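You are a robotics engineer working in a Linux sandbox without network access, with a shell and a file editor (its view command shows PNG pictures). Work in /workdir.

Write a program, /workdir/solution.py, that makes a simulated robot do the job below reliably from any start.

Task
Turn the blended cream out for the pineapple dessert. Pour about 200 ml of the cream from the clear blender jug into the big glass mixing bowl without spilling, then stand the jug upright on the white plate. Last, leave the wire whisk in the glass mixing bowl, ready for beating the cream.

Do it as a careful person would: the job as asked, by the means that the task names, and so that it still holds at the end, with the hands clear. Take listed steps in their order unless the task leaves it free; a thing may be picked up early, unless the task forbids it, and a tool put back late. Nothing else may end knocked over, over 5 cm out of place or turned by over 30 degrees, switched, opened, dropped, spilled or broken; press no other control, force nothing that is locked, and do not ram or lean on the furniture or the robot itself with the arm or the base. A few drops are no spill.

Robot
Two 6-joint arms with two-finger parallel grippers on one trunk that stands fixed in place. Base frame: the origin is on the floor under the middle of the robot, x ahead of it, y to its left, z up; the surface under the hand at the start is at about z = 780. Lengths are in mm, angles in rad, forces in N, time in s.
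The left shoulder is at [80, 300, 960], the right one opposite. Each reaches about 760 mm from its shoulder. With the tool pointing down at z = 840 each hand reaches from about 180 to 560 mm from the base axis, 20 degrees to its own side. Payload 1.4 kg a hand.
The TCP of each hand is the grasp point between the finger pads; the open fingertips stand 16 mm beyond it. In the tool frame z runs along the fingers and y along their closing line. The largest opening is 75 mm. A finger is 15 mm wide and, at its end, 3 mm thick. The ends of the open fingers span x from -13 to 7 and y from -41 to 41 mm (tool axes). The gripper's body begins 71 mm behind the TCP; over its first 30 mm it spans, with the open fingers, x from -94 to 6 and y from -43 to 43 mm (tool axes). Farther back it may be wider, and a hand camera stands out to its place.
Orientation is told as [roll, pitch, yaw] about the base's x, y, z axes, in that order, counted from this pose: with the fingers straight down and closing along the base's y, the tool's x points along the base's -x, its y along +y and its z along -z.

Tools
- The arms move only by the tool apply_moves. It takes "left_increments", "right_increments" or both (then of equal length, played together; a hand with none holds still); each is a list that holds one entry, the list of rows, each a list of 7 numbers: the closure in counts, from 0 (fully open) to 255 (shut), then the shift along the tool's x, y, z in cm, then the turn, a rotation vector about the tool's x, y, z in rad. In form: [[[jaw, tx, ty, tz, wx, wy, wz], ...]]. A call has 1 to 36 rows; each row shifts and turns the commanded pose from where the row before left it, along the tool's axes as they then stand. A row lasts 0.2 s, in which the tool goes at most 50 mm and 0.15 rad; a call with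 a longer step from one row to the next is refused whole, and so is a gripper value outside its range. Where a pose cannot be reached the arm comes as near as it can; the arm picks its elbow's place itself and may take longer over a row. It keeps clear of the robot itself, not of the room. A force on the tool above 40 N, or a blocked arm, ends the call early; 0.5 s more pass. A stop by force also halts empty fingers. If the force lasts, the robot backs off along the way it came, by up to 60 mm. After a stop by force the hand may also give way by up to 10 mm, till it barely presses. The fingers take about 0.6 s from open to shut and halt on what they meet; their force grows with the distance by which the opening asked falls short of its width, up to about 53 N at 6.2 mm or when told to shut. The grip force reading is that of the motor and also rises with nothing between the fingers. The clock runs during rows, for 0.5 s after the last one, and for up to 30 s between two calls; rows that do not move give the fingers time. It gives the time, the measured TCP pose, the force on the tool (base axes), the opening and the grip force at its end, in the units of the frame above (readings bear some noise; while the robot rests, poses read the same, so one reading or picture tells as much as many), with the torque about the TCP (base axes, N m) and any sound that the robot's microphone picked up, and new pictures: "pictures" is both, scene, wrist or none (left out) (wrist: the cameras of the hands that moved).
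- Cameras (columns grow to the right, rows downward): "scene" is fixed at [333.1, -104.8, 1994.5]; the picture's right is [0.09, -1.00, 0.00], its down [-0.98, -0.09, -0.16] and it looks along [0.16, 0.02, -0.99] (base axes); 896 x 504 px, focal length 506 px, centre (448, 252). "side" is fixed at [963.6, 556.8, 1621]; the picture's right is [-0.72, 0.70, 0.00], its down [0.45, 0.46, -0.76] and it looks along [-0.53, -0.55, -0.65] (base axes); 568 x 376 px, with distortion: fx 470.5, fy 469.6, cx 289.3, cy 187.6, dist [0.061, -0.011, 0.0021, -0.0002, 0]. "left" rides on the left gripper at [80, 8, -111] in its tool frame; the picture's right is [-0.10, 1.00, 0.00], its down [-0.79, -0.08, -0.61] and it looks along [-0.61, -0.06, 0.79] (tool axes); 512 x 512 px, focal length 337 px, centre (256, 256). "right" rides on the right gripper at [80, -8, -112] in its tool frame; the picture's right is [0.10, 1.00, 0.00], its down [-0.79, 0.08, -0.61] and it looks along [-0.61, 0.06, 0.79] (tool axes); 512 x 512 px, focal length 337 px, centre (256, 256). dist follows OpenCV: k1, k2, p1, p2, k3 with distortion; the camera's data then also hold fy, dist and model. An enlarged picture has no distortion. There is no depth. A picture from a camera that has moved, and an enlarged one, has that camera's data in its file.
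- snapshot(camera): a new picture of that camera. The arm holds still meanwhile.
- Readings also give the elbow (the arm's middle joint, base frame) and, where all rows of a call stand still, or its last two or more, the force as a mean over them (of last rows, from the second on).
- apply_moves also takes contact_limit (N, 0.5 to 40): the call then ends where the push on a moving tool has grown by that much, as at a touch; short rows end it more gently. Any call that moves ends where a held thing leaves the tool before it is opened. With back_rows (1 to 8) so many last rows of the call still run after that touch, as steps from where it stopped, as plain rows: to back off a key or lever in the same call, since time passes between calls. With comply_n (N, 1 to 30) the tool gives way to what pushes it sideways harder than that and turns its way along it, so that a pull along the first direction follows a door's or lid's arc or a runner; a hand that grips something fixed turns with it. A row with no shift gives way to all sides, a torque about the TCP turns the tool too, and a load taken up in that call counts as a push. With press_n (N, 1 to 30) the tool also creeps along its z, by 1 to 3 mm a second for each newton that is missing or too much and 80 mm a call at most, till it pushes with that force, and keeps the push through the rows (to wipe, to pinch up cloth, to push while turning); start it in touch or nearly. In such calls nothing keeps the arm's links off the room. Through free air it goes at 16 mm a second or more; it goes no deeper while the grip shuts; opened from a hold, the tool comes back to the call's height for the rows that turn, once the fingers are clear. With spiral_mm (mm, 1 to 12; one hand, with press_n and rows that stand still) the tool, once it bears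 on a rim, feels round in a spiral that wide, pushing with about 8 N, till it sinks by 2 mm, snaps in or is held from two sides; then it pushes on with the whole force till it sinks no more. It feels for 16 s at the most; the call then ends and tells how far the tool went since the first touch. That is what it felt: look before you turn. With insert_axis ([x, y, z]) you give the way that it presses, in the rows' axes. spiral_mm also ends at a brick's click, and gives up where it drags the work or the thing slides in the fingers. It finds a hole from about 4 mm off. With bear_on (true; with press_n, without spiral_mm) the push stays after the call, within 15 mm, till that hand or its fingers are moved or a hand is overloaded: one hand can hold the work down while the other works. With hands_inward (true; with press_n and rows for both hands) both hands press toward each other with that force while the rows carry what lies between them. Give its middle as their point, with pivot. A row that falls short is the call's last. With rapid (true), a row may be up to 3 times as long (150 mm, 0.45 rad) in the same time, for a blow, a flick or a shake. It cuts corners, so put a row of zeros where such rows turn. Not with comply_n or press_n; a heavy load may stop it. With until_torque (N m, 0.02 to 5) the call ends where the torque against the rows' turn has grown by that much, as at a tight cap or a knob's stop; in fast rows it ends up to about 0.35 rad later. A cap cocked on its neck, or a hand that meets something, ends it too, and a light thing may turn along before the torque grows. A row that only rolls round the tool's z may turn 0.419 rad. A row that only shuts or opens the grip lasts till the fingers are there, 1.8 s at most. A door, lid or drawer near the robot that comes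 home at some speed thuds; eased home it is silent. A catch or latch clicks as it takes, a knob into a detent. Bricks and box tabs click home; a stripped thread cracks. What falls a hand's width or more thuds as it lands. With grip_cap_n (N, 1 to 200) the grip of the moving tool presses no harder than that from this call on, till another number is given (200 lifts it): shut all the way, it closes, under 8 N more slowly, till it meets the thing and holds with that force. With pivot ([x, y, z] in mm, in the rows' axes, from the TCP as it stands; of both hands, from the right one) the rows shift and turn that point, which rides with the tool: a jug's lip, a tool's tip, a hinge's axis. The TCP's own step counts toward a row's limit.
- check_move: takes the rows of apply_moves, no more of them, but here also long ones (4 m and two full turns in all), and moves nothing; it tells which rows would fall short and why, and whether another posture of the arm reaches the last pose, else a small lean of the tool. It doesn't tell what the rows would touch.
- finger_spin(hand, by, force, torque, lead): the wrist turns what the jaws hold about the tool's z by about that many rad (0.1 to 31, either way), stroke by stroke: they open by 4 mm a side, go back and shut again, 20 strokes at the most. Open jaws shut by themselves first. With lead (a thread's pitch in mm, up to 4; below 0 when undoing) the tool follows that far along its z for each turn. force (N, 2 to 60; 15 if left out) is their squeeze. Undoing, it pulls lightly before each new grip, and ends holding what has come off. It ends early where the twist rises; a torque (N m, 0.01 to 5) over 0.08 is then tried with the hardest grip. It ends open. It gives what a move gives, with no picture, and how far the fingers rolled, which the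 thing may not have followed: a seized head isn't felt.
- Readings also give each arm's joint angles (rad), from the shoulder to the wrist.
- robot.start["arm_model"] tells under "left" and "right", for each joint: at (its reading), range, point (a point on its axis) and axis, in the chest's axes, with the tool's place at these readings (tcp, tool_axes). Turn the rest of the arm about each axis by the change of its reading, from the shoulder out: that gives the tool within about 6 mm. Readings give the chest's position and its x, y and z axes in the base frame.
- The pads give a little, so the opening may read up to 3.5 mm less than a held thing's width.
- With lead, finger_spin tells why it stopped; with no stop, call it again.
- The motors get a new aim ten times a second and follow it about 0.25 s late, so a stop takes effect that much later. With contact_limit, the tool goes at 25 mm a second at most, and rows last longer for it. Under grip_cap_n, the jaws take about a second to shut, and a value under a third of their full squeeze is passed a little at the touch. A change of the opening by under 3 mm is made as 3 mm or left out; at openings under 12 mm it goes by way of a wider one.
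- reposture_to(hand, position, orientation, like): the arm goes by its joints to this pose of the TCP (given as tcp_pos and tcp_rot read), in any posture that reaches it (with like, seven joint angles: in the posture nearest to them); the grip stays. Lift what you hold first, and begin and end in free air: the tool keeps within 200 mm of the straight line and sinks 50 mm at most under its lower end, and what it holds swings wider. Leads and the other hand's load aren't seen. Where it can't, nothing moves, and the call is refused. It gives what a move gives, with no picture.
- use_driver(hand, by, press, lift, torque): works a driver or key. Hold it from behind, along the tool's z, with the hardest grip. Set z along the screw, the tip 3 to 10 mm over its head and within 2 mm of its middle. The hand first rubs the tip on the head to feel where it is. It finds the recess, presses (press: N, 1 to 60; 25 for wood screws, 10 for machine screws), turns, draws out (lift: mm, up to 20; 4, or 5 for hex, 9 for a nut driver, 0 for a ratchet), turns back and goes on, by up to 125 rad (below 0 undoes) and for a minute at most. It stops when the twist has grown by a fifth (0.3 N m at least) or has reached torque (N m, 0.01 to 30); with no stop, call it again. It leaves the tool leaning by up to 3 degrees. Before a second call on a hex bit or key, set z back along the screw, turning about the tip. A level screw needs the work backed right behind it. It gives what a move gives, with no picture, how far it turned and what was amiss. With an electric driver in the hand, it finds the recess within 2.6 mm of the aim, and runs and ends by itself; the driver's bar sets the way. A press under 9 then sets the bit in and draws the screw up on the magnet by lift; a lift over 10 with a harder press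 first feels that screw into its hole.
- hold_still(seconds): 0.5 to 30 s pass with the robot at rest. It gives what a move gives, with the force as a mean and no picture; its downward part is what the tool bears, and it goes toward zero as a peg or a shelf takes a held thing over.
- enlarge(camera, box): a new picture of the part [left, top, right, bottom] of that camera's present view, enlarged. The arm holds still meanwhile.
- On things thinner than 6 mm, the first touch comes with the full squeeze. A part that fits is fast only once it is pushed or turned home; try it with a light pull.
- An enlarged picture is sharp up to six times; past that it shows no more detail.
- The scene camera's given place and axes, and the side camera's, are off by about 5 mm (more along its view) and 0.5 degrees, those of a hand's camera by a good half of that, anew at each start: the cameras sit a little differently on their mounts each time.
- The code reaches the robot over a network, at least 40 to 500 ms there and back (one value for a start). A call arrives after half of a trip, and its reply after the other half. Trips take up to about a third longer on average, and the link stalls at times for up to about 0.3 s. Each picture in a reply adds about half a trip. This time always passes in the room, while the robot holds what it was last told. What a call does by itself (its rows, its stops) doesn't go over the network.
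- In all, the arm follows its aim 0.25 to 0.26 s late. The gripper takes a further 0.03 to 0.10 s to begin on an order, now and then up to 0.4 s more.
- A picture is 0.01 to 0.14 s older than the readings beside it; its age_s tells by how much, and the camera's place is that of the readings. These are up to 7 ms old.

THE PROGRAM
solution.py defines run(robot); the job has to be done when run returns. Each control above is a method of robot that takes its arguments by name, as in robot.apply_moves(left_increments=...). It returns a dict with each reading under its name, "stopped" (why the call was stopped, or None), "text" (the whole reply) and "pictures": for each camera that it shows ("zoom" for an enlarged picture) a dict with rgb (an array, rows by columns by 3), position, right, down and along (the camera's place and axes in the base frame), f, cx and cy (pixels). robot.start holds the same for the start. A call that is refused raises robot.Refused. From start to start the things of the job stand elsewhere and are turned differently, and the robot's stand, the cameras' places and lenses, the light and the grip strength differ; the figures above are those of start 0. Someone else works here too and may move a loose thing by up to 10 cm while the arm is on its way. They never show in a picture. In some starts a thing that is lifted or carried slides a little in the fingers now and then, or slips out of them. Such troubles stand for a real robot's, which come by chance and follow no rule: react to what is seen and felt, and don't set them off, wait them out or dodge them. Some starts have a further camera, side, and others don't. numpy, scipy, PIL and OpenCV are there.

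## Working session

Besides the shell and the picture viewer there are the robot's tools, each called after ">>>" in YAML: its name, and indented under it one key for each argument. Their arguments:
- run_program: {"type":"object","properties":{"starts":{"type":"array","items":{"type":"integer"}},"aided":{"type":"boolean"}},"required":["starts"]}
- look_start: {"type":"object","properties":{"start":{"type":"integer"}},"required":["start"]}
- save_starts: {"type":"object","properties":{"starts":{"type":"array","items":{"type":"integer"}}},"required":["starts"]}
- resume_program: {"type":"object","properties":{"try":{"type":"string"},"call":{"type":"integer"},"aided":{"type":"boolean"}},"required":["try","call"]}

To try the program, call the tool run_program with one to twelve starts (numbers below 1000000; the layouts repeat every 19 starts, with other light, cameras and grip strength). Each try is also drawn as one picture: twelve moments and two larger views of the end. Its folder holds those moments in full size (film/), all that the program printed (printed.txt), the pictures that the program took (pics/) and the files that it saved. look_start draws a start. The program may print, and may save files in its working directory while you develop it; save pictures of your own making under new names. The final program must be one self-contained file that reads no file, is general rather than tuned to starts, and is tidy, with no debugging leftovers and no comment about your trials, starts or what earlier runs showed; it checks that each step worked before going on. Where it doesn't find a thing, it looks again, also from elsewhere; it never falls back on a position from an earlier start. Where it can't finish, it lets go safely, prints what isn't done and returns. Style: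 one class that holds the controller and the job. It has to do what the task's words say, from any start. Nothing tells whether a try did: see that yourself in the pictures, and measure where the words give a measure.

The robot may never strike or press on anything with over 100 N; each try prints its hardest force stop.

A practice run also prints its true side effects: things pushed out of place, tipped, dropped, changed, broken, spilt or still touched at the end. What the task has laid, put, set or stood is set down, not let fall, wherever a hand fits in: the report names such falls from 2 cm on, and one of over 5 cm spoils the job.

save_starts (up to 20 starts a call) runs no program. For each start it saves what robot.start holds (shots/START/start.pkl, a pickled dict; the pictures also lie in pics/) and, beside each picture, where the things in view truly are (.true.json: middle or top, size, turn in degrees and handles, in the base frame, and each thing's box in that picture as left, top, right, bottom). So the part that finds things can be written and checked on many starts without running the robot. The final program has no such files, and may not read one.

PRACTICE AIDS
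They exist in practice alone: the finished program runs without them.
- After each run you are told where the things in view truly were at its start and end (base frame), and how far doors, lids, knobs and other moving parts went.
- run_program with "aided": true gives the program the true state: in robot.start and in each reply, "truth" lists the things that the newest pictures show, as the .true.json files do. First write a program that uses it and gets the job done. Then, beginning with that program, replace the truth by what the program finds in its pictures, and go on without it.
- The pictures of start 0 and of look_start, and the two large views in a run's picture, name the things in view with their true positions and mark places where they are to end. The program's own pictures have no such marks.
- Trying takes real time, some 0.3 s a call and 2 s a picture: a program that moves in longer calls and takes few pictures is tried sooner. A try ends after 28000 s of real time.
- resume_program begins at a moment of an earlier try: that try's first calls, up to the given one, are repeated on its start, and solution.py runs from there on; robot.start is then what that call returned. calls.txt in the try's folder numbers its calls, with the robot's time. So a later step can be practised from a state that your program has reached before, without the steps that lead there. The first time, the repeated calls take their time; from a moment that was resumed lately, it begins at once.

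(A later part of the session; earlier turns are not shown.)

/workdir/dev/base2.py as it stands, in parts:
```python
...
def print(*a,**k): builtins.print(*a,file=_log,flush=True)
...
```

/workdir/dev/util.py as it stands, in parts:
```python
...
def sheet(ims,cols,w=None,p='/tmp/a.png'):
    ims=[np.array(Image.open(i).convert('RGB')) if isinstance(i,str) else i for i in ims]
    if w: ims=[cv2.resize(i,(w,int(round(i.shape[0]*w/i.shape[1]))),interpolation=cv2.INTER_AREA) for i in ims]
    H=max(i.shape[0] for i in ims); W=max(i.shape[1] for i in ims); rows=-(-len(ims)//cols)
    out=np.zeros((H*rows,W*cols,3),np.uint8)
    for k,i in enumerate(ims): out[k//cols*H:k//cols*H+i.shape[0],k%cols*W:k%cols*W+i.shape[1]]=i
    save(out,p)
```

View /tmp/a.png

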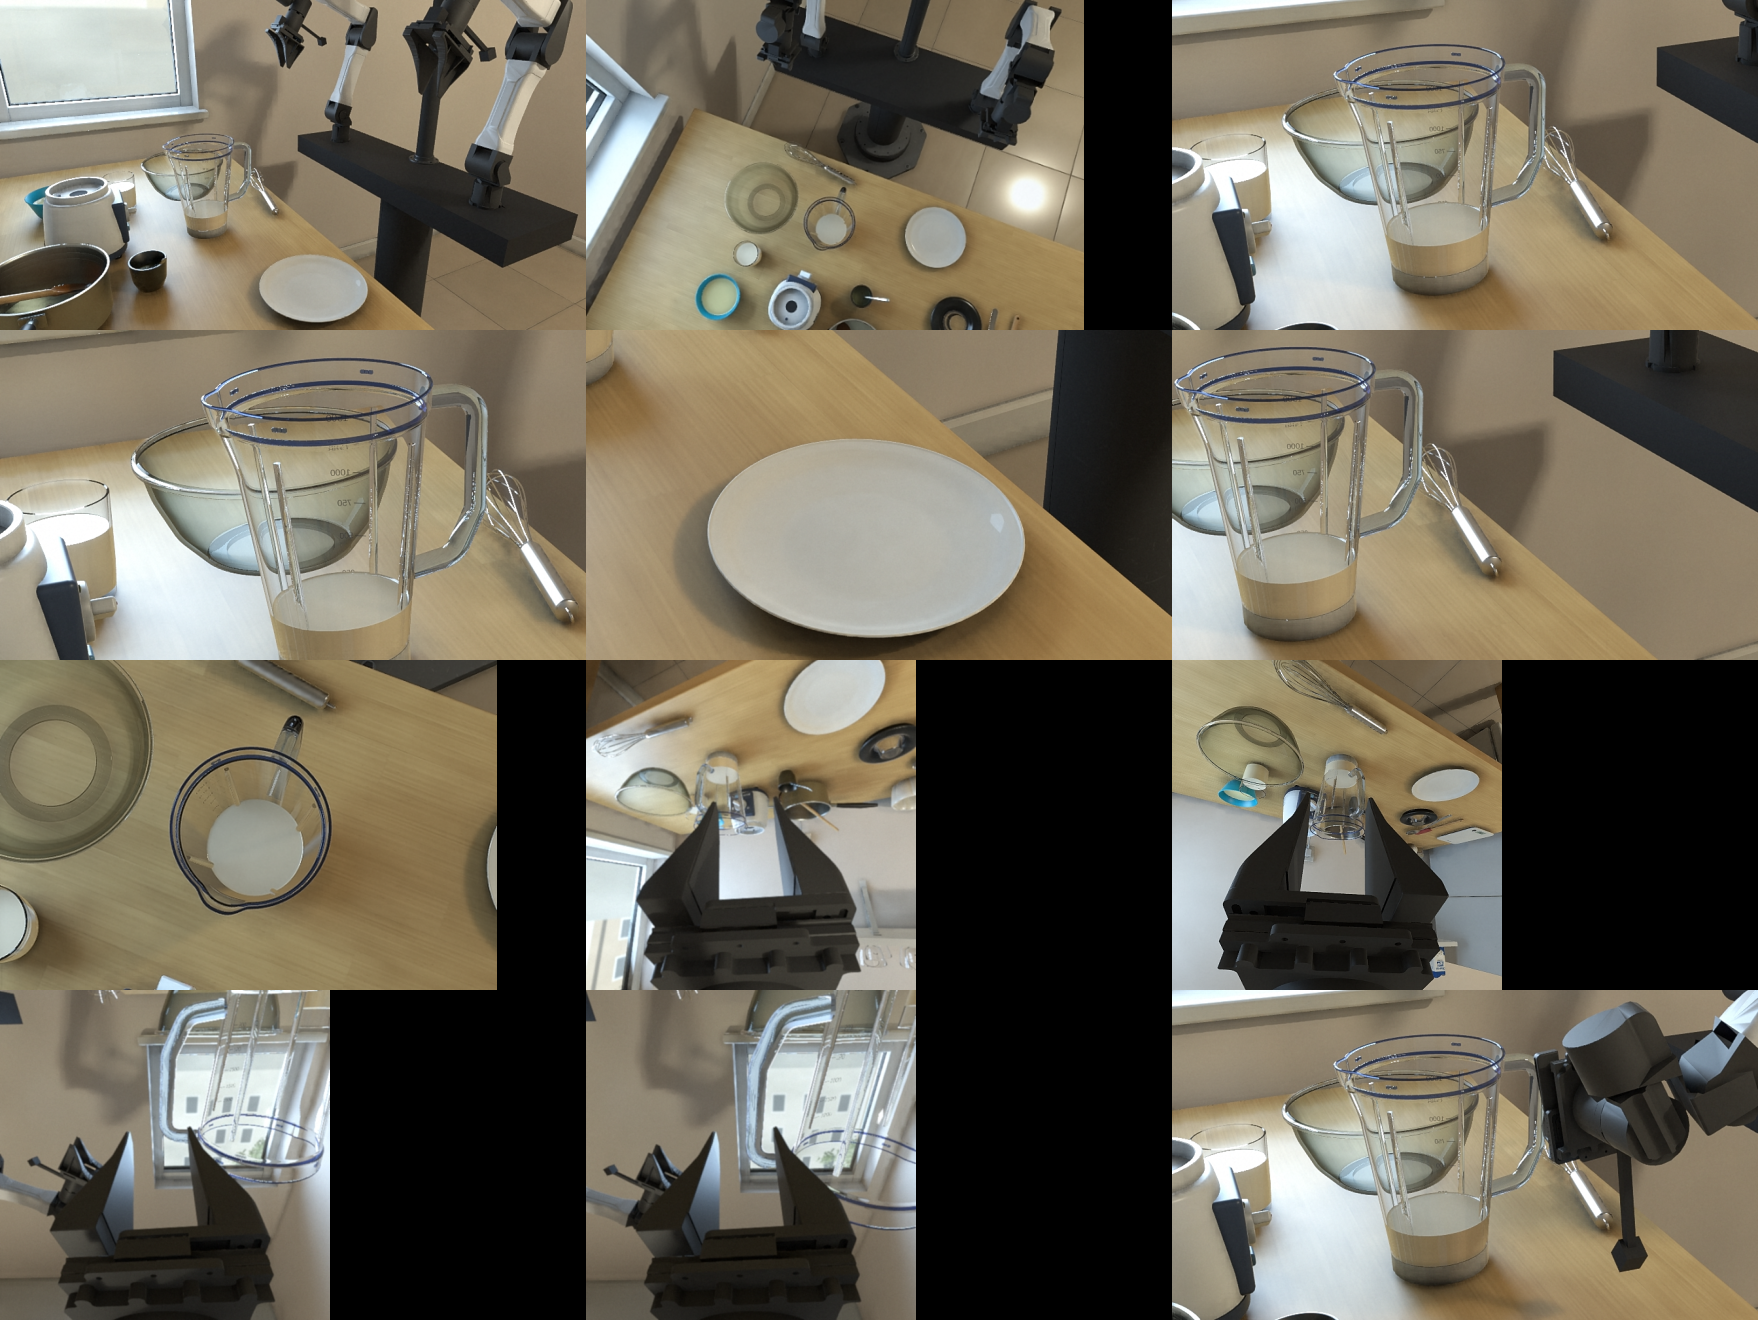

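```bash
cd /workdir; ls; ls dev runs; cat dev/kin.py dev/geo.py
```

```text
dev
pics
runs
shots
solution.py
start0
dev:
base.py
base2.py
e1.py
e10.py
e11.py
e12.py
e13.py
e14.py
e15.py
e2.py
e3.py
e4.py
e5.py
e6.py
e7.py
e8.py
e9.py
geo.py
kin.py
mk.sh
ov.py
plan1.py
util.py
v.py

runs:
002_start1
004_start1
005_start3
006_start3
007_start3
007_start5
008_start16
009_start16
010_start16
011_start16
012_start16
013_start16
014_start3
015_start5
016_start5
017_start5
018_start5
019_start5
020_start5
021_start0
021_start1
021_start10
021_start11
021_start2
021_start3
021_start4
021_start5
021_start6
021_start7
021_start8
021_start9
import numpy as np
from scipy.spatial.transform import Rotation as Rot
R0=np.diag([-1.,1.,-1.])
UP=np.array([0,0,1.])
def rv(v): return Rot.from_rotvec(v).as_matrix()
def lg(R): return Rot.from_matrix(R).as_rotvec()
def from_rpy(r): return Rot.from_euler('xyz',r).as_matrix()@R0
def to_rpy(R): return Rot.from_matrix(R@R0).as_euler('xyz')
def tool(yaw,pitch,roll=0.):
    """yaw: heading of the fingers, pitch: 0 level .. pi/2 down, roll about tool z"""
    return rv([0,0,yaw])@rv([0,pitch-np.pi/2,0])@R0@rv([0,0,roll])
LO=np.array([-2.583,-1.536,.035,-1.536,-1.536,-2.059]); HI=np.array([2.583,2.059,3.054,1.536,1.536,2.059])
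L1,L2,BEND,L3,TZ,TX=264.,252.2,.2402,74.,166.3,44.
def ik(side,p,R):
    """p (...,3), R (...,3,3) -> q (...,6), margin (rad), points"""
    base=np.array([60.,300.*side,960.])
    x,z=R[...,:,0],R[...,:,2]
    W=p-TZ*z-TX*x-base
    q1=np.arctan2(W[...,1],W[...,0])
    e=np.stack([np.cos(q1),np.sin(q1),0*q1],-1); n=np.stack([-np.sin(q1),np.cos(q1),0*q1],-1)
    q5=np.arcsin(np.clip((z*n).sum(-1),-1,1))
    phi=np.arctan2((z*e).sum(-1),z[...,2])
    phi=np.where(phi<-np.pi/2,phi+2*np.pi,phi)
    a5=np.cos(phi)[...,None]*e-np.sin(phi)[...,None]*UP
    q6=np.arctan2((np.cross(a5,x)*z).sum(-1),(a5*x).sum(-1))
    r=np.hypot(W[...,0],W[...,1])-20-L3*np.sin(phi); h=W[...,2]-L3*np.cos(phi)
    D=np.hypot(r,h)
    c=(D*D-L1*L1-L2*L2)/(2*L1*L2)
    b=np.arccos(np.clip(c,-1,1))
    q2=np.arctan2(r,h)-np.arctan2(L2*np.sin(b),L1+L2*np.cos(b))
    q3=b+BEND; q4=phi-q2-q3
    q=np.stack([q1,q2,q3,q4,q5,q6],-1)
    m=np.minimum(np.minimum(q-LO,HI-q).min(-1),(L1+L2-D)/100)
    return q,m
def fk(side,q):
    """-> tcp, R, joint points (6,3), joint axes (6,3)"""
    q1,q2,q3,q4,q5,q6=q
    e=np.array([np.cos(q1),np.sin(q1),0]); n=np.array([-np.sin(q1),np.cos(q1),0])
    d=lambda a: np.sin(a)*e+np.cos(a)*UP
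    b=np.array([60.,300.*side,960.]); p2=b+20*e; p3=p2+L1*d(q2); p4=p3+L2*d(q2+q3-BEND); phi=q2+q3+q4
    W=p4+L3*d(phi); a5=d(phi+np.pi/2); z=d(phi)*np.cos(q5)+n*np.sin(q5); x=rv(z*q6)@a5
    R=np.stack([x,np.cross(z,x),z],1)
    return W+TZ*z+TX*x,R,np.array([b,p2,p3,p4,W,W]),np.array([UP,n,n,n,-a5,z])
def jac(side,q):
    p,R,P,A=fk(side,q)
    return np.vstack([np.cross(A,p-P).T/1000,A.T])
if __name__=='__main__':
    import pickle
    for i in (0,16,17):
        s=pickle.load(open(f'/workdir/shots/{i}/start.pkl','rb'))
        for h,sd in(('left',1),('right',-1)):
            print(np.round(ik(sd,np.array(s[h+'_tcp_pos']),from_rpy(s[h+'_tcp_rot']))[0],3),s[h+'_joint angles'])
    print(np.round(tool(0,0),2),np.round(tool(0,np.pi/2),2))
def fkv(side,Q):
    """Vectorised: joints (...,6) -> tcp, R, joint points (...,6,3), joint axes (...,6,3)."""
    q1,q2,q3,q4,q5,q6=np.moveaxis(np.asarray(Q,float)[...,None],-2,0)
    e=np.concatenate([np.cos(q1),np.sin(q1),0*q1],-1); n=np.cross(UP,e)
    d=lambda a: np.sin(a)*e+np.cos(a)*UP
    b=np.array([60.,300.*side,960.])+0*e; p2=b+20*e; p3=p2+L1*d(q2); p4=p3+L2*d(q2+q3-BEND); phi=q2+q3+q4
    W=p4+L3*d(phi); a5=d(phi+np.pi/2); z=d(phi)*np.cos(q5)+n*np.sin(q5); x=a5*np.cos(q6)+np.cross(z,a5)*np.sin(q6)
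    return W+TZ*z+TX*x,np.stack([x,np.cross(z,x),z],-1),np.stack([b,p2,p3,p4,W,W],-2),np.stack([UP+0*e,n,n,n,-a5,z],-2)
def balls(side,Q,gap=40):
    g=gap/2
    H=np.array([[x,s*y,z,r] for x,y,z,r in ((-3,g+2,8,9),(-10,g+5,-12,16),(-20,g+9,-38,22),(-22,g+14,-58,22),(-66,g+14,-58,22),(-20,30,-85,28),(-68,30,-85,28)) for s in (1,-1)]
      +[[-44,0,-125,36],[-44,0,-166,45],[-95,0,-166,35],[80,8*side,-114,20],[35,0,-115,14]],float)
    p,R,P,A=fkv(side,Q)
    hand=p[...,None,:]+np.einsum('...ij,kj->...ki',R,H[:,:3])
    t=np.linspace(0,1,5)[1:,None]
    arm=np.concatenate([P[...,k,None,:]*(1-t)+P[...,k+1,None,:]*t for k in (1,2)],-2)
    return np.concatenate([hand,arm],-2),np.r_[H[:,3],40,40,40,50,38,38,38,45]
def clearance(C,r,cyl):
    """cyl rows: x,y,radius,top"""
    cyl=np.array(cyl,float)
    a=np.hypot(C[...,None,0]-cyl[:,0],C[...,None,1]-cyl[:,1])-cyl[:,2]; b=C[...,None,2]-cyl[:,3]
    d=np.where((a>0)&(b>0),np.hypot(a,b),np.maximum(a,b)).min(-1)
    return (np.minimum(d,C[...,2]-780)-r).min(-1)
PARK=np.array([0,-.35,1.45,1.45,0,0]); HIGH=np.array([0,-.4,1.5,.5,0,0])
```

```bash
cd /workdir; cat dev/base2.py dev/util.py dev/ov.py dev/mk.sh; cat dev/e13.py dev/e15.py
```

```text
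import builtins
_log=open('log.txt','w')
def print(*a,**k): builtins.print(*a,file=_log,flush=True)
np.set_printoptions(linewidth=220,suppress=True,precision=3)
SIDE={'left':1,'right':-1}
KP=np.array([80,80,80,10,10,10.])
D=np.radians
def jugR(yaw,tilt=0): return rv([0,0,yaw])@rv([0,tilt,0])
def gripT(ch,pitch=5,h=145,past=12):
    R=tool(ch*np.pi/2,np.radians(pitch)); return np.array([-117,0,h])+past*R[:,2],R
def ease(n):
    t=np.arange(1,n+1)/n; return t*t*(3-2*t)
class Ctl:
    def __init__(s,robot):
        s.robot=robot; s.last=robot.start
        s.cmd={h:s.pose(h) for h in SIDE}; s.jaw={h:0 for h in SIDE}
        s.aim={h:ik(SIDE[h],*s.pose(h))[0] for h in SIDE}
        s.W={h:0. for h in SIDE}; s.com={h:np.zeros(3) for h in SIDE}; s.bias={h:np.zeros(6) for h in SIDE}
    def pose(s,h): return np.array(s.last[h+'_tcp_pos']),from_rpy(s.last[h+'_tcp_rot'])
    def tr(s,r=None): return {t['name']:t for t in (r or s.last).get('truth',[])}
    def q(s,h): return ik(SIDE[h],*s.pose(h))[0]
    def sag(s,h,q,W):
        p,R,_,_=fk(SIDE[h],q); F=np.array([0,0,W])
        return jac(SIDE[h],q).T@np.r_[F,np.cross(R@s.com[h]/1000,F)]/KP
    def play(s,h,Q,W=None,jaw=None,**kw):
        if jaw is not None: s.jaw[h]=jaw
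        W=np.full(len(Q),s.W[h]) if W is None else np.broadcast_to(W,len(Q))
        rows=[]; ends=[]; p,R=s.cmd[h]
        for q,w in zip(Q,W):
            qc=q+s.sag(h,q,w)+s.bias[h]
            if (qc<LO).any() or (qc>HI).any() or qc[2]<BEND+.1: print('LIMIT',qc)
            p2,R2=fk(SIDE[h],qc)[:2]; t=lg(R.T@R2); n=int(max(1,np.ceil(np.linalg.norm(p2-p)/48),np.ceil(np.linalg.norm(t)/.145)))
            pa,Ra=p,R
            for k in range(1,n+1):
                p3,R3=pa+(p2-pa)*k/n,Ra@rv(t*k/n)
                rows.append([s.jaw[h],*map(float,R.T@(p3-p)/10),*map(float,lg(R.T@R3))]); p,R=p3,R3; ends.append((p,R))
        s.aim[h]=Q[-1]; s.W[h]=W[-1]
        if len(rows)>36 and W.max()>0: print('LONG',len(rows))
        for k in range(0,len(rows),36):
            s.last=s.robot.apply_moves(**{h+'_increments':[rows[k:k+36]]},**{'pictures':'none',**kw}); s.cmd[h]=ends[k:k+36][-1]
            for k_,v_ in s.last.items():
                if 'reach' in k_ or 'short' in k_ or 'sound' in k_ or 'heard' in k_: print('NOTE',k_,v_)
            if s.last['stopped']:
                print('STOP',s.last['stopped']); s.cmd[h]=s.pose(h); s.aim[h]=s.q(h); s.W[h]=0.; s.bias[h]*=0; return False
        return True
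    def IK(s,h,p,R):
        q,m=ik(SIDE[h],np.array(p,float),R)
        if m<0: print('UNREACH',p,q,m)
        return q
    def swing(s,h,q,speed=.08,**kw):
        a=s.aim[h]; n=int(max(2,np.ceil(1.5*np.abs(q-a).max()/speed)))
        return s.play(h,[a+(q-a)*t for t in ease(n)],**kw)
    def line(s,h,p,R=None,step=20,turn=.1,**kw):
        p0,Ra=fk(SIDE[h],s.aim[h])[:2]; p=np.array(p,float); R=Ra if R is None else R; w=lg(Ra.T@R)
        n=int(max(2,np.ceil(1.5*np.linalg.norm(p-p0)/step),np.ceil(1.5*np.linalg.norm(w)/turn)))
        return s.play(h,[s.IK(h,p0+(p-p0)*t,Ra@rv(w*t)) for t in ease(n)],**kw)
    def grip(s,h,jaw,n=5,**kw): return s.play(h,[s.aim[h]]*n,jaw=jaw,**kw)
    def rep(s,h,tag=''):
        p,R=s.pose(h); ap,aR=fk(SIDE[h],s.aim[h])[:2]; L=s.last; q=s.q(h); qc=ik(SIDE[h],*s.cmd[h])[0]
        print(f"{tag} t={L['time']} W={s.W[h]:.1f} p={p} ep={np.round(p-ap)} eR={np.round(np.degrees(lg(R@aR.T)),1)} q={np.round(q,2)} eq={q-s.aim[h]} dq={q-qc} F={L[h+'_contact_force']} gap={L[h+'_finger_gap']} {L['stopped'] or ''}")
    def snap(s,c): return s.robot.snapshot(camera=c)
    def zoom(s,cam,P,rad):
        p=s.robot.start['pictures'][cam]
        c=np.array(P)-p['position']
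        z=c@p['along']; u=p['cx']+p['f']*(c@p['right'])/z; v=p['cy']+p['f']*(c@p['down'])/z
        h=p['f']*rad/z; H,W=p['rgb'].shape[:2]
        return s.robot.enlarge(camera=cam,box=[int(max(0,u-h)),int(max(0,v-h)),int(min(W,u+h)),int(min(H,v+h))])
    def jug(s,r):
        t=s.tr(r).get('blender jug')
        if t: print('      JUG',t['centre'],t['yaw'],t['tilt'],t['foot_top_z'],t['handles'],{k:v for k,v in t.items() if k not in('name','centre','yaw','tilt','foot_top_z','handles','size','box')})
import json, pickle, numpy as np, cv2
from PIL import Image
def load(path):
    c=json.load(open(path+'.json'))
    for k in ('position','right','down','along','dist'):
        if k in c: c[k]=np.array(c[k],float)
    c['rgb']=np.array(Image.open(path+'.png').convert('RGB'))
    return c
def proj(c,P):
    d=np.asarray(P,float)-c['position']
    z=d@c['along']; x=d@c['right']/z; y=d@c['down']/z
    if 'dist' in c and c['dist'] is not None:
        k1,k2,p1,p2,k3=c['dist']; r2=x*x+y*y; g=1+k1*r2+k2*r2*r2+k3*r2**3
        x,y=x*g+2*p1*x*y+p2*(r2+2*x*x), y*g+p1*(r2+2*y*y)+2*p2*x*y
    return np.stack([c['cx']+c['f']*x-.5,c['cy']+c.get('fy',c['f'])*y-.5],-1)
def rectify(c,o,ex,ey,xr,yr,s=4,grid=10):
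    xs=np.arange(xr[0],xr[1],1/s); ys=np.arange(yr[1],yr[0],-1/s)
    P=np.asarray(o)+xs[None,:,None]*np.asarray(ex)+ys[:,None,None]*np.asarray(ey)
    uv=proj(c,P).astype(np.float32)
    im=cv2.remap(c['rgb'],uv[...,0],uv[...,1],cv2.INTER_CUBIC)
    if grid:
        ov=im.copy()
        for x in range(int(np.ceil(xr[0]/grid))*grid,xr[1],grid):
            u=int((x-xr[0])*s); cv2.line(ov,(u,0),(u,im.shape[0]),(255,0,0) if x%50==0 else (0,255,255),1)
        for y in range(int(np.ceil(yr[0]/grid))*grid,yr[1],grid):
            v=int((yr[1]-y)*s); cv2.line(ov,(0,v),(im.shape[1],v),(255,0,0) if y%50==0 else (0,255,255),1)
        im=cv2.addWeighted(im,.75,ov,.25,0)
        for x in range(int(np.ceil(xr[0]/50))*50,xr[1],50): cv2.putText(im,str(x),(int((x-xr[0])*s),12),0,.45,(255,0,0),1)
        for y in range(int(np.ceil(yr[0]/50))*50,yr[1],50): cv2.putText(im,str(y),(0,int((yr[1]-y)*s)),0,.45,(255,0,0),1)
    return im
def save(im,p='/tmp/a.png'): Image.fromarray(np.ascontiguousarray(im)).save(p)
def truth(i):
    out={}
    for cam in ('side','scene'):
        try: out.update({t['name']:t for t in json.load(open(f'/workdir/shots/{i%19}/pics/000_{cam}.true.json'))['things']})
        except FileNotFoundError: pass
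    return out
def sheet(ims,cols,w=None,p='/tmp/a.png'):
    ims=[np.array(Image.open(i).convert('RGB')) if isinstance(i,str) else i for i in ims]
    if w: ims=[cv2.resize(i,(w,int(round(i.shape[0]*w/i.shape[1]))),interpolation=cv2.INTER_AREA) for i in ims]
    H=max(i.shape[0] for i in ims); W=max(i.shape[1] for i in ims); rows=-(-len(ims)//cols)
    out=np.zeros((H*rows,W*cols,3),np.uint8)
    for k,i in enumerate(ims): out[k//cols*H:k//cols*H+i.shape[0],k%cols*W:k%cols*W+i.shape[1]]=i
    save(out,p)
from util import *
from kin import rv
def jugcurves():
    a=np.linspace(0,2*np.pi,120)
    C=[np.c_[75*np.cos(a),75*np.sin(a),221+0*a],np.c_[72*np.cos(a),72*np.sin(a),202+0*a],np.c_[48*np.cos(a),48*np.sin(a),0*a]]
    C.append(np.array([[-72,0,204],[-105,0,200],[-114,0,188],[-114,0,110],[-98,0,72],[-56,0,66.]]))
    C.append(np.array([[75,0,221],[88,0,221.]]))
    return C
def draw(c,o,R,C=None,col=(255,0,0),im=None,s=1):
    im=cv2.resize(c['rgb'],None,fx=s,fy=s,interpolation=cv2.INTER_CUBIC) if im is None else im
    for P in C or jugcurves():
        P=o+P@R.T
        if ((P-c['position'])@c['along']).min()<5: continue
        uv=(proj(c,P)+.5)*s-.5
        cv2.polylines(im,[np.round(uv*16).astype(np.int32)],False,col,1,cv2.LINE_AA,4)
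    return im
def jugpose(c,yaw):
    y=np.radians(yaw); return np.array([c[0]+12*np.cos(y),c[1]+12*np.sin(y),780]),rv([0,0,y])
#!/bin/bash
cd /workdir/dev; (sed '/^if __name__/,$d' kin.py; cat geo.py base2.py "$@") > ../solution.py
def run(robot):
    c=Ctl(robot); T=c.tr(); j=T['blender jug']; h='right'
    y=D(j['yaw']); e=np.array([np.cos(y),np.sin(y),0]); ax=np.array([*j['centre'][:2],780])+12*e
    G=gripT(1,h=140); Rj=jugR(y); R=Rj@G[1]; t=R[:,2]; g=ax+Rj@G[0]
    c.line(h,[380,-300,960],jaw=120,step=40); c.swing(h,np.array([0,-.5,1.8,.3,0,0]),speed=.12)
    c.swing(h,c.IK(h,g-70*t+230*UP,R),speed=.12); c.rep(h,'above')
    c.line(h,g-70*t); c.rep(h,'pre'); c.snap(h)
    c.line(h,g,step=10); c.rep(h,'at'); c.snap(h)
    c.grip(h,255,8); c.rep(h,'grip'); c.snap(h); r=c.snap('side'); c.jug(r)
    c.aim[h]=c.q(h)
    g,R=c.pose(h); G=(Rj.T@(g-ax),Rj.T@R); c.com[h]=R.T@(ax+90*UP-8*e-g)
    cur=np.array([*ax,y,0])
    def hand(v): Rj=jugR(v[3],v[4]); return c.IK(h,v[:3]+Rj@G[0],Rj@G[1])
    def carry(v,n,W=None,pre=[]):
        nonlocal cur
        v=np.array([*v[:3],D(v[3]),D(v[4])])
        Q=[hand(cur+(v-cur)*t) for t in ease(n)]; cur=v
        return Q
    Q=[c.aim[h]]*4+carry([*ax[:2],810,j['yaw'],0],6)+carry([540,-10,815,-110,0],18)
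    ok=c.play(h,Q,W=np.r_[2,4,6,8,np.full(24,8)]); c.rep(h,'lifted'); c.jug(c.snap('side')); c.snap(h)
    for v in ([540,-10,840,-110,0],[540,-10,815,-110,0],[540,-10,840,-110,0],[540,-10,820,-100,0],[540,-10,820,-90,0],[540,-10,820,-80,0],[540,-10,820,-70,0],[540,-10,820,-60,0],[540,-10,820,-50,0],[540,-10,820,-40,0]):
        if not ok: break
        ok=c.play(h,carry(v,6)); c.rep(h,str(v)); c.jug(c.snap('side'))
def run(robot):
    c=Ctl(robot)
    for h in SIDE:
        c.line(h,c.pose(h)[0]+[-40,0,70],jaw=120,step=45); c.swing(h,PARK,speed=.13); c.rep(h,'park')
    T={}
    for cam in ('scene','side'): T.update(c.tr(c.snap(cam)))
    for name,rad in (('blender jug',165),('glass mixing bowl',150),('side plate',130),('whisk',170)):
        if name in T: c.zoom('scene',T[name]['centre'],rad)
    c.zoom('side',T['blender jug']['centre'],165)
    for h in SIDE:
        c.swing(h,PARK+[-.4*SIDE[h],0,0,0,0,0],speed=.13); c.snap(h); c.swing(h,PARK,speed=.13)
    j=T['blender jug']; y=D(j['yaw']); Rj=jugR(y); ax=np.array([*j['centre'][:2],780])+Rj@[12,0,0]
    b=T['glass mixing bowl']['centre']; w=T.get('whisk')
    cyl=[[*ax[:2],78,1001],[*(ax+Rj@[-105,0,0])[:2],16,990],[*b[:2],116,881]]
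    for h,ch in (('right',1),('left',-1),('left',1),('right',-1)):
        G=gripT(ch,h=140); G[0][0]=-114; R=Rj@G[1]; t=R[:,2]; g=ax+Rj@G[0]
        P=np.array([g-d*t+z*UP for d,z in ((0,0),(75,0),(130,0),(130,100),(130,220))])
        Q,m=ik(SIDE[h],P,np.broadcast_to(R,(5,3,3))); cl=clearance(*balls(SIDE[h],Q),cyl)
        print(h,ch,m,cl,Q[0])
        if m.min()>.03 and cl[1:].min()>15:
            c.swing(h,HIGH,speed=.13); c.swing(h,Q[4],speed=.13); c.line(h,P[2],step=40); c.rep(h,'far'); c.jug(c.snap(h))
            c.line(h,P[1]); c.rep(h,'near'); c.jug(c.snap(h)); c.zoom('scene',j['centre'],165)
            c.line(h,P[2],step=40); c.line(h,P[4],step=40); c.swing(h,HIGH,speed=.13); c.swing(h,PARK,speed=.13)
```

```bash
cd /workdir/dev; ls ../runs/021_start5/pics/*.png | xargs -n1 basename | tr '\n' ' '; python -c "
from util import *
import glob
sheet([f'../runs/021_start{i}/pics/008_'+glob.glob(f'../runs/021_start{i}/pics/008_*.png')[0].split('008_')[1] for i in range(12)],4,400)
"
```

```text
000_left.png 000_right.png 000_scene.png 000_side.png 006_scene.png 007_side.png 008_zoom.png 009_zoom.png 010_zoom.png 011_zoom.png 012_zoom.png 015_left.png 018_right.png 025_right.png 028_right.png 029_zoom.png 040_left.png 043_left.png 044_zoom.png 
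```

View /tmp/a.png

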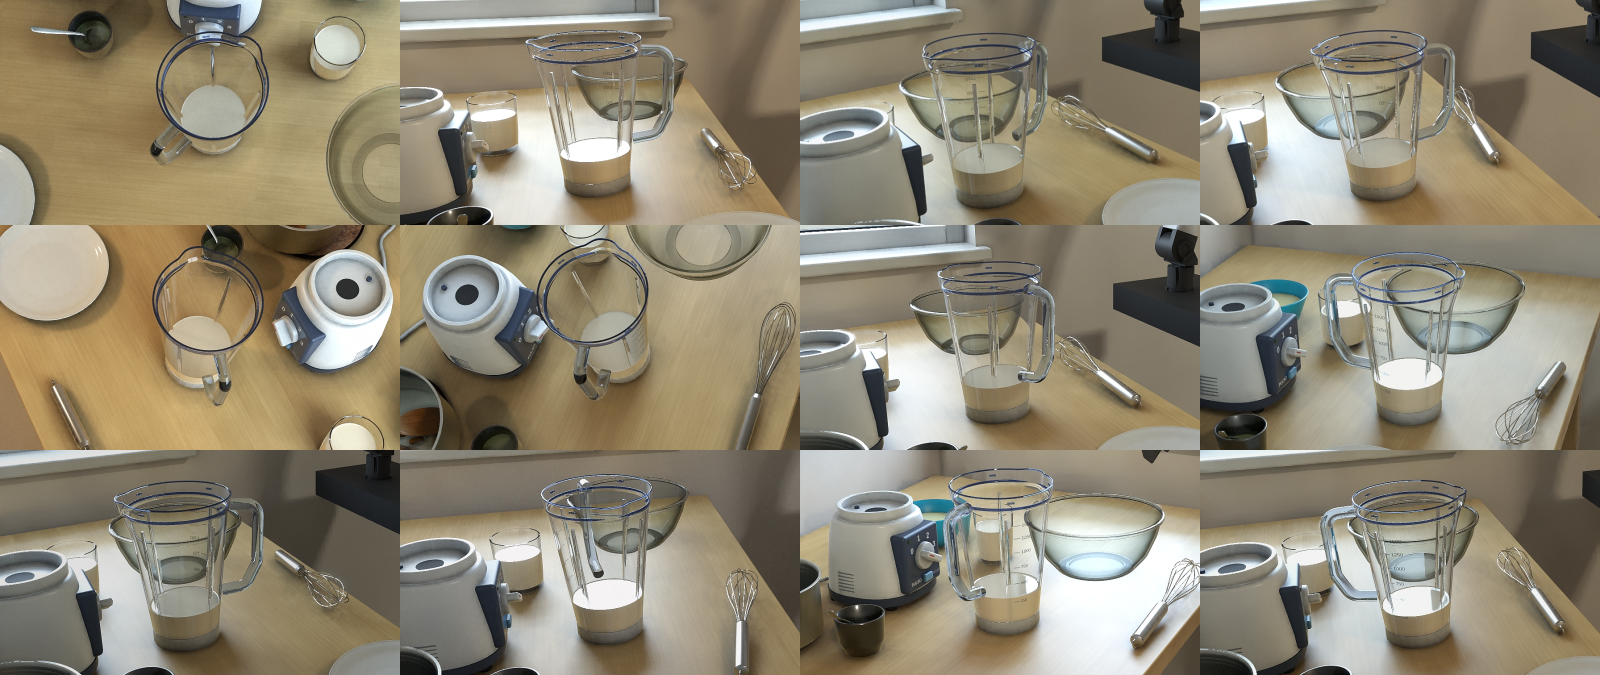

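View /workdir/start0/pics/000_scene.png

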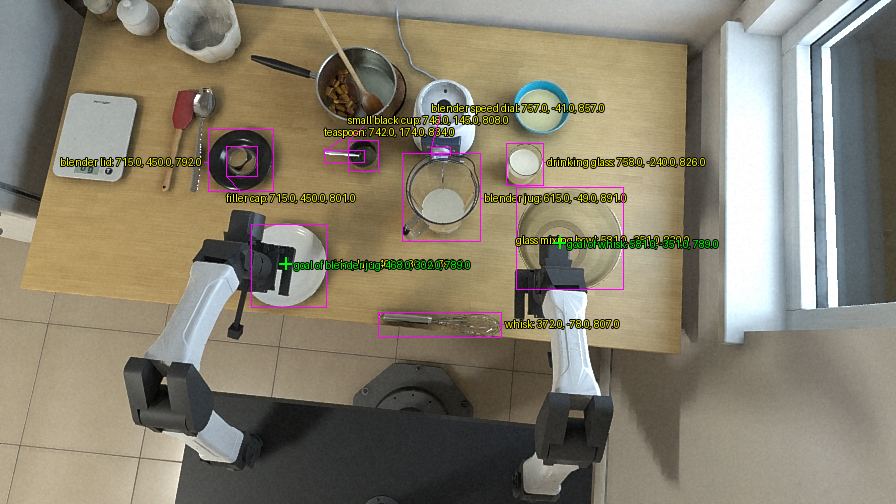

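```bash
cd /workdir/dev; python -c "
from util import *
import glob
L=[]
for i in (0,2,3,4,5,6,9,10):
    f=sorted(g for g in glob.glob(f'../runs/021_start{i}/pics/*.png') if int(g.split('/')[-1][:3])>20 and 'zoom' not in g)
    print(i,[g.split('/')[-1] for g in f]); L+=f
sheet(L[:20],5,340)
"
```

```text
0 ['025_right.png', '027_right.png']
2 ['024_left.png', '026_left.png']
3 ['025_left.png', '027_left.png']
4 ['024_left.png', '026_left.png', '039_right.png', '041_right.png']
5 ['025_right.png', '028_right.png', '040_left.png', '043_left.png']
6 ['024_right.png', '026_right.png', '039_left.png', '041_left.png']
9 ['024_right.png', '026_right.png']
10 ['024_left.png', '026_left.png']
```

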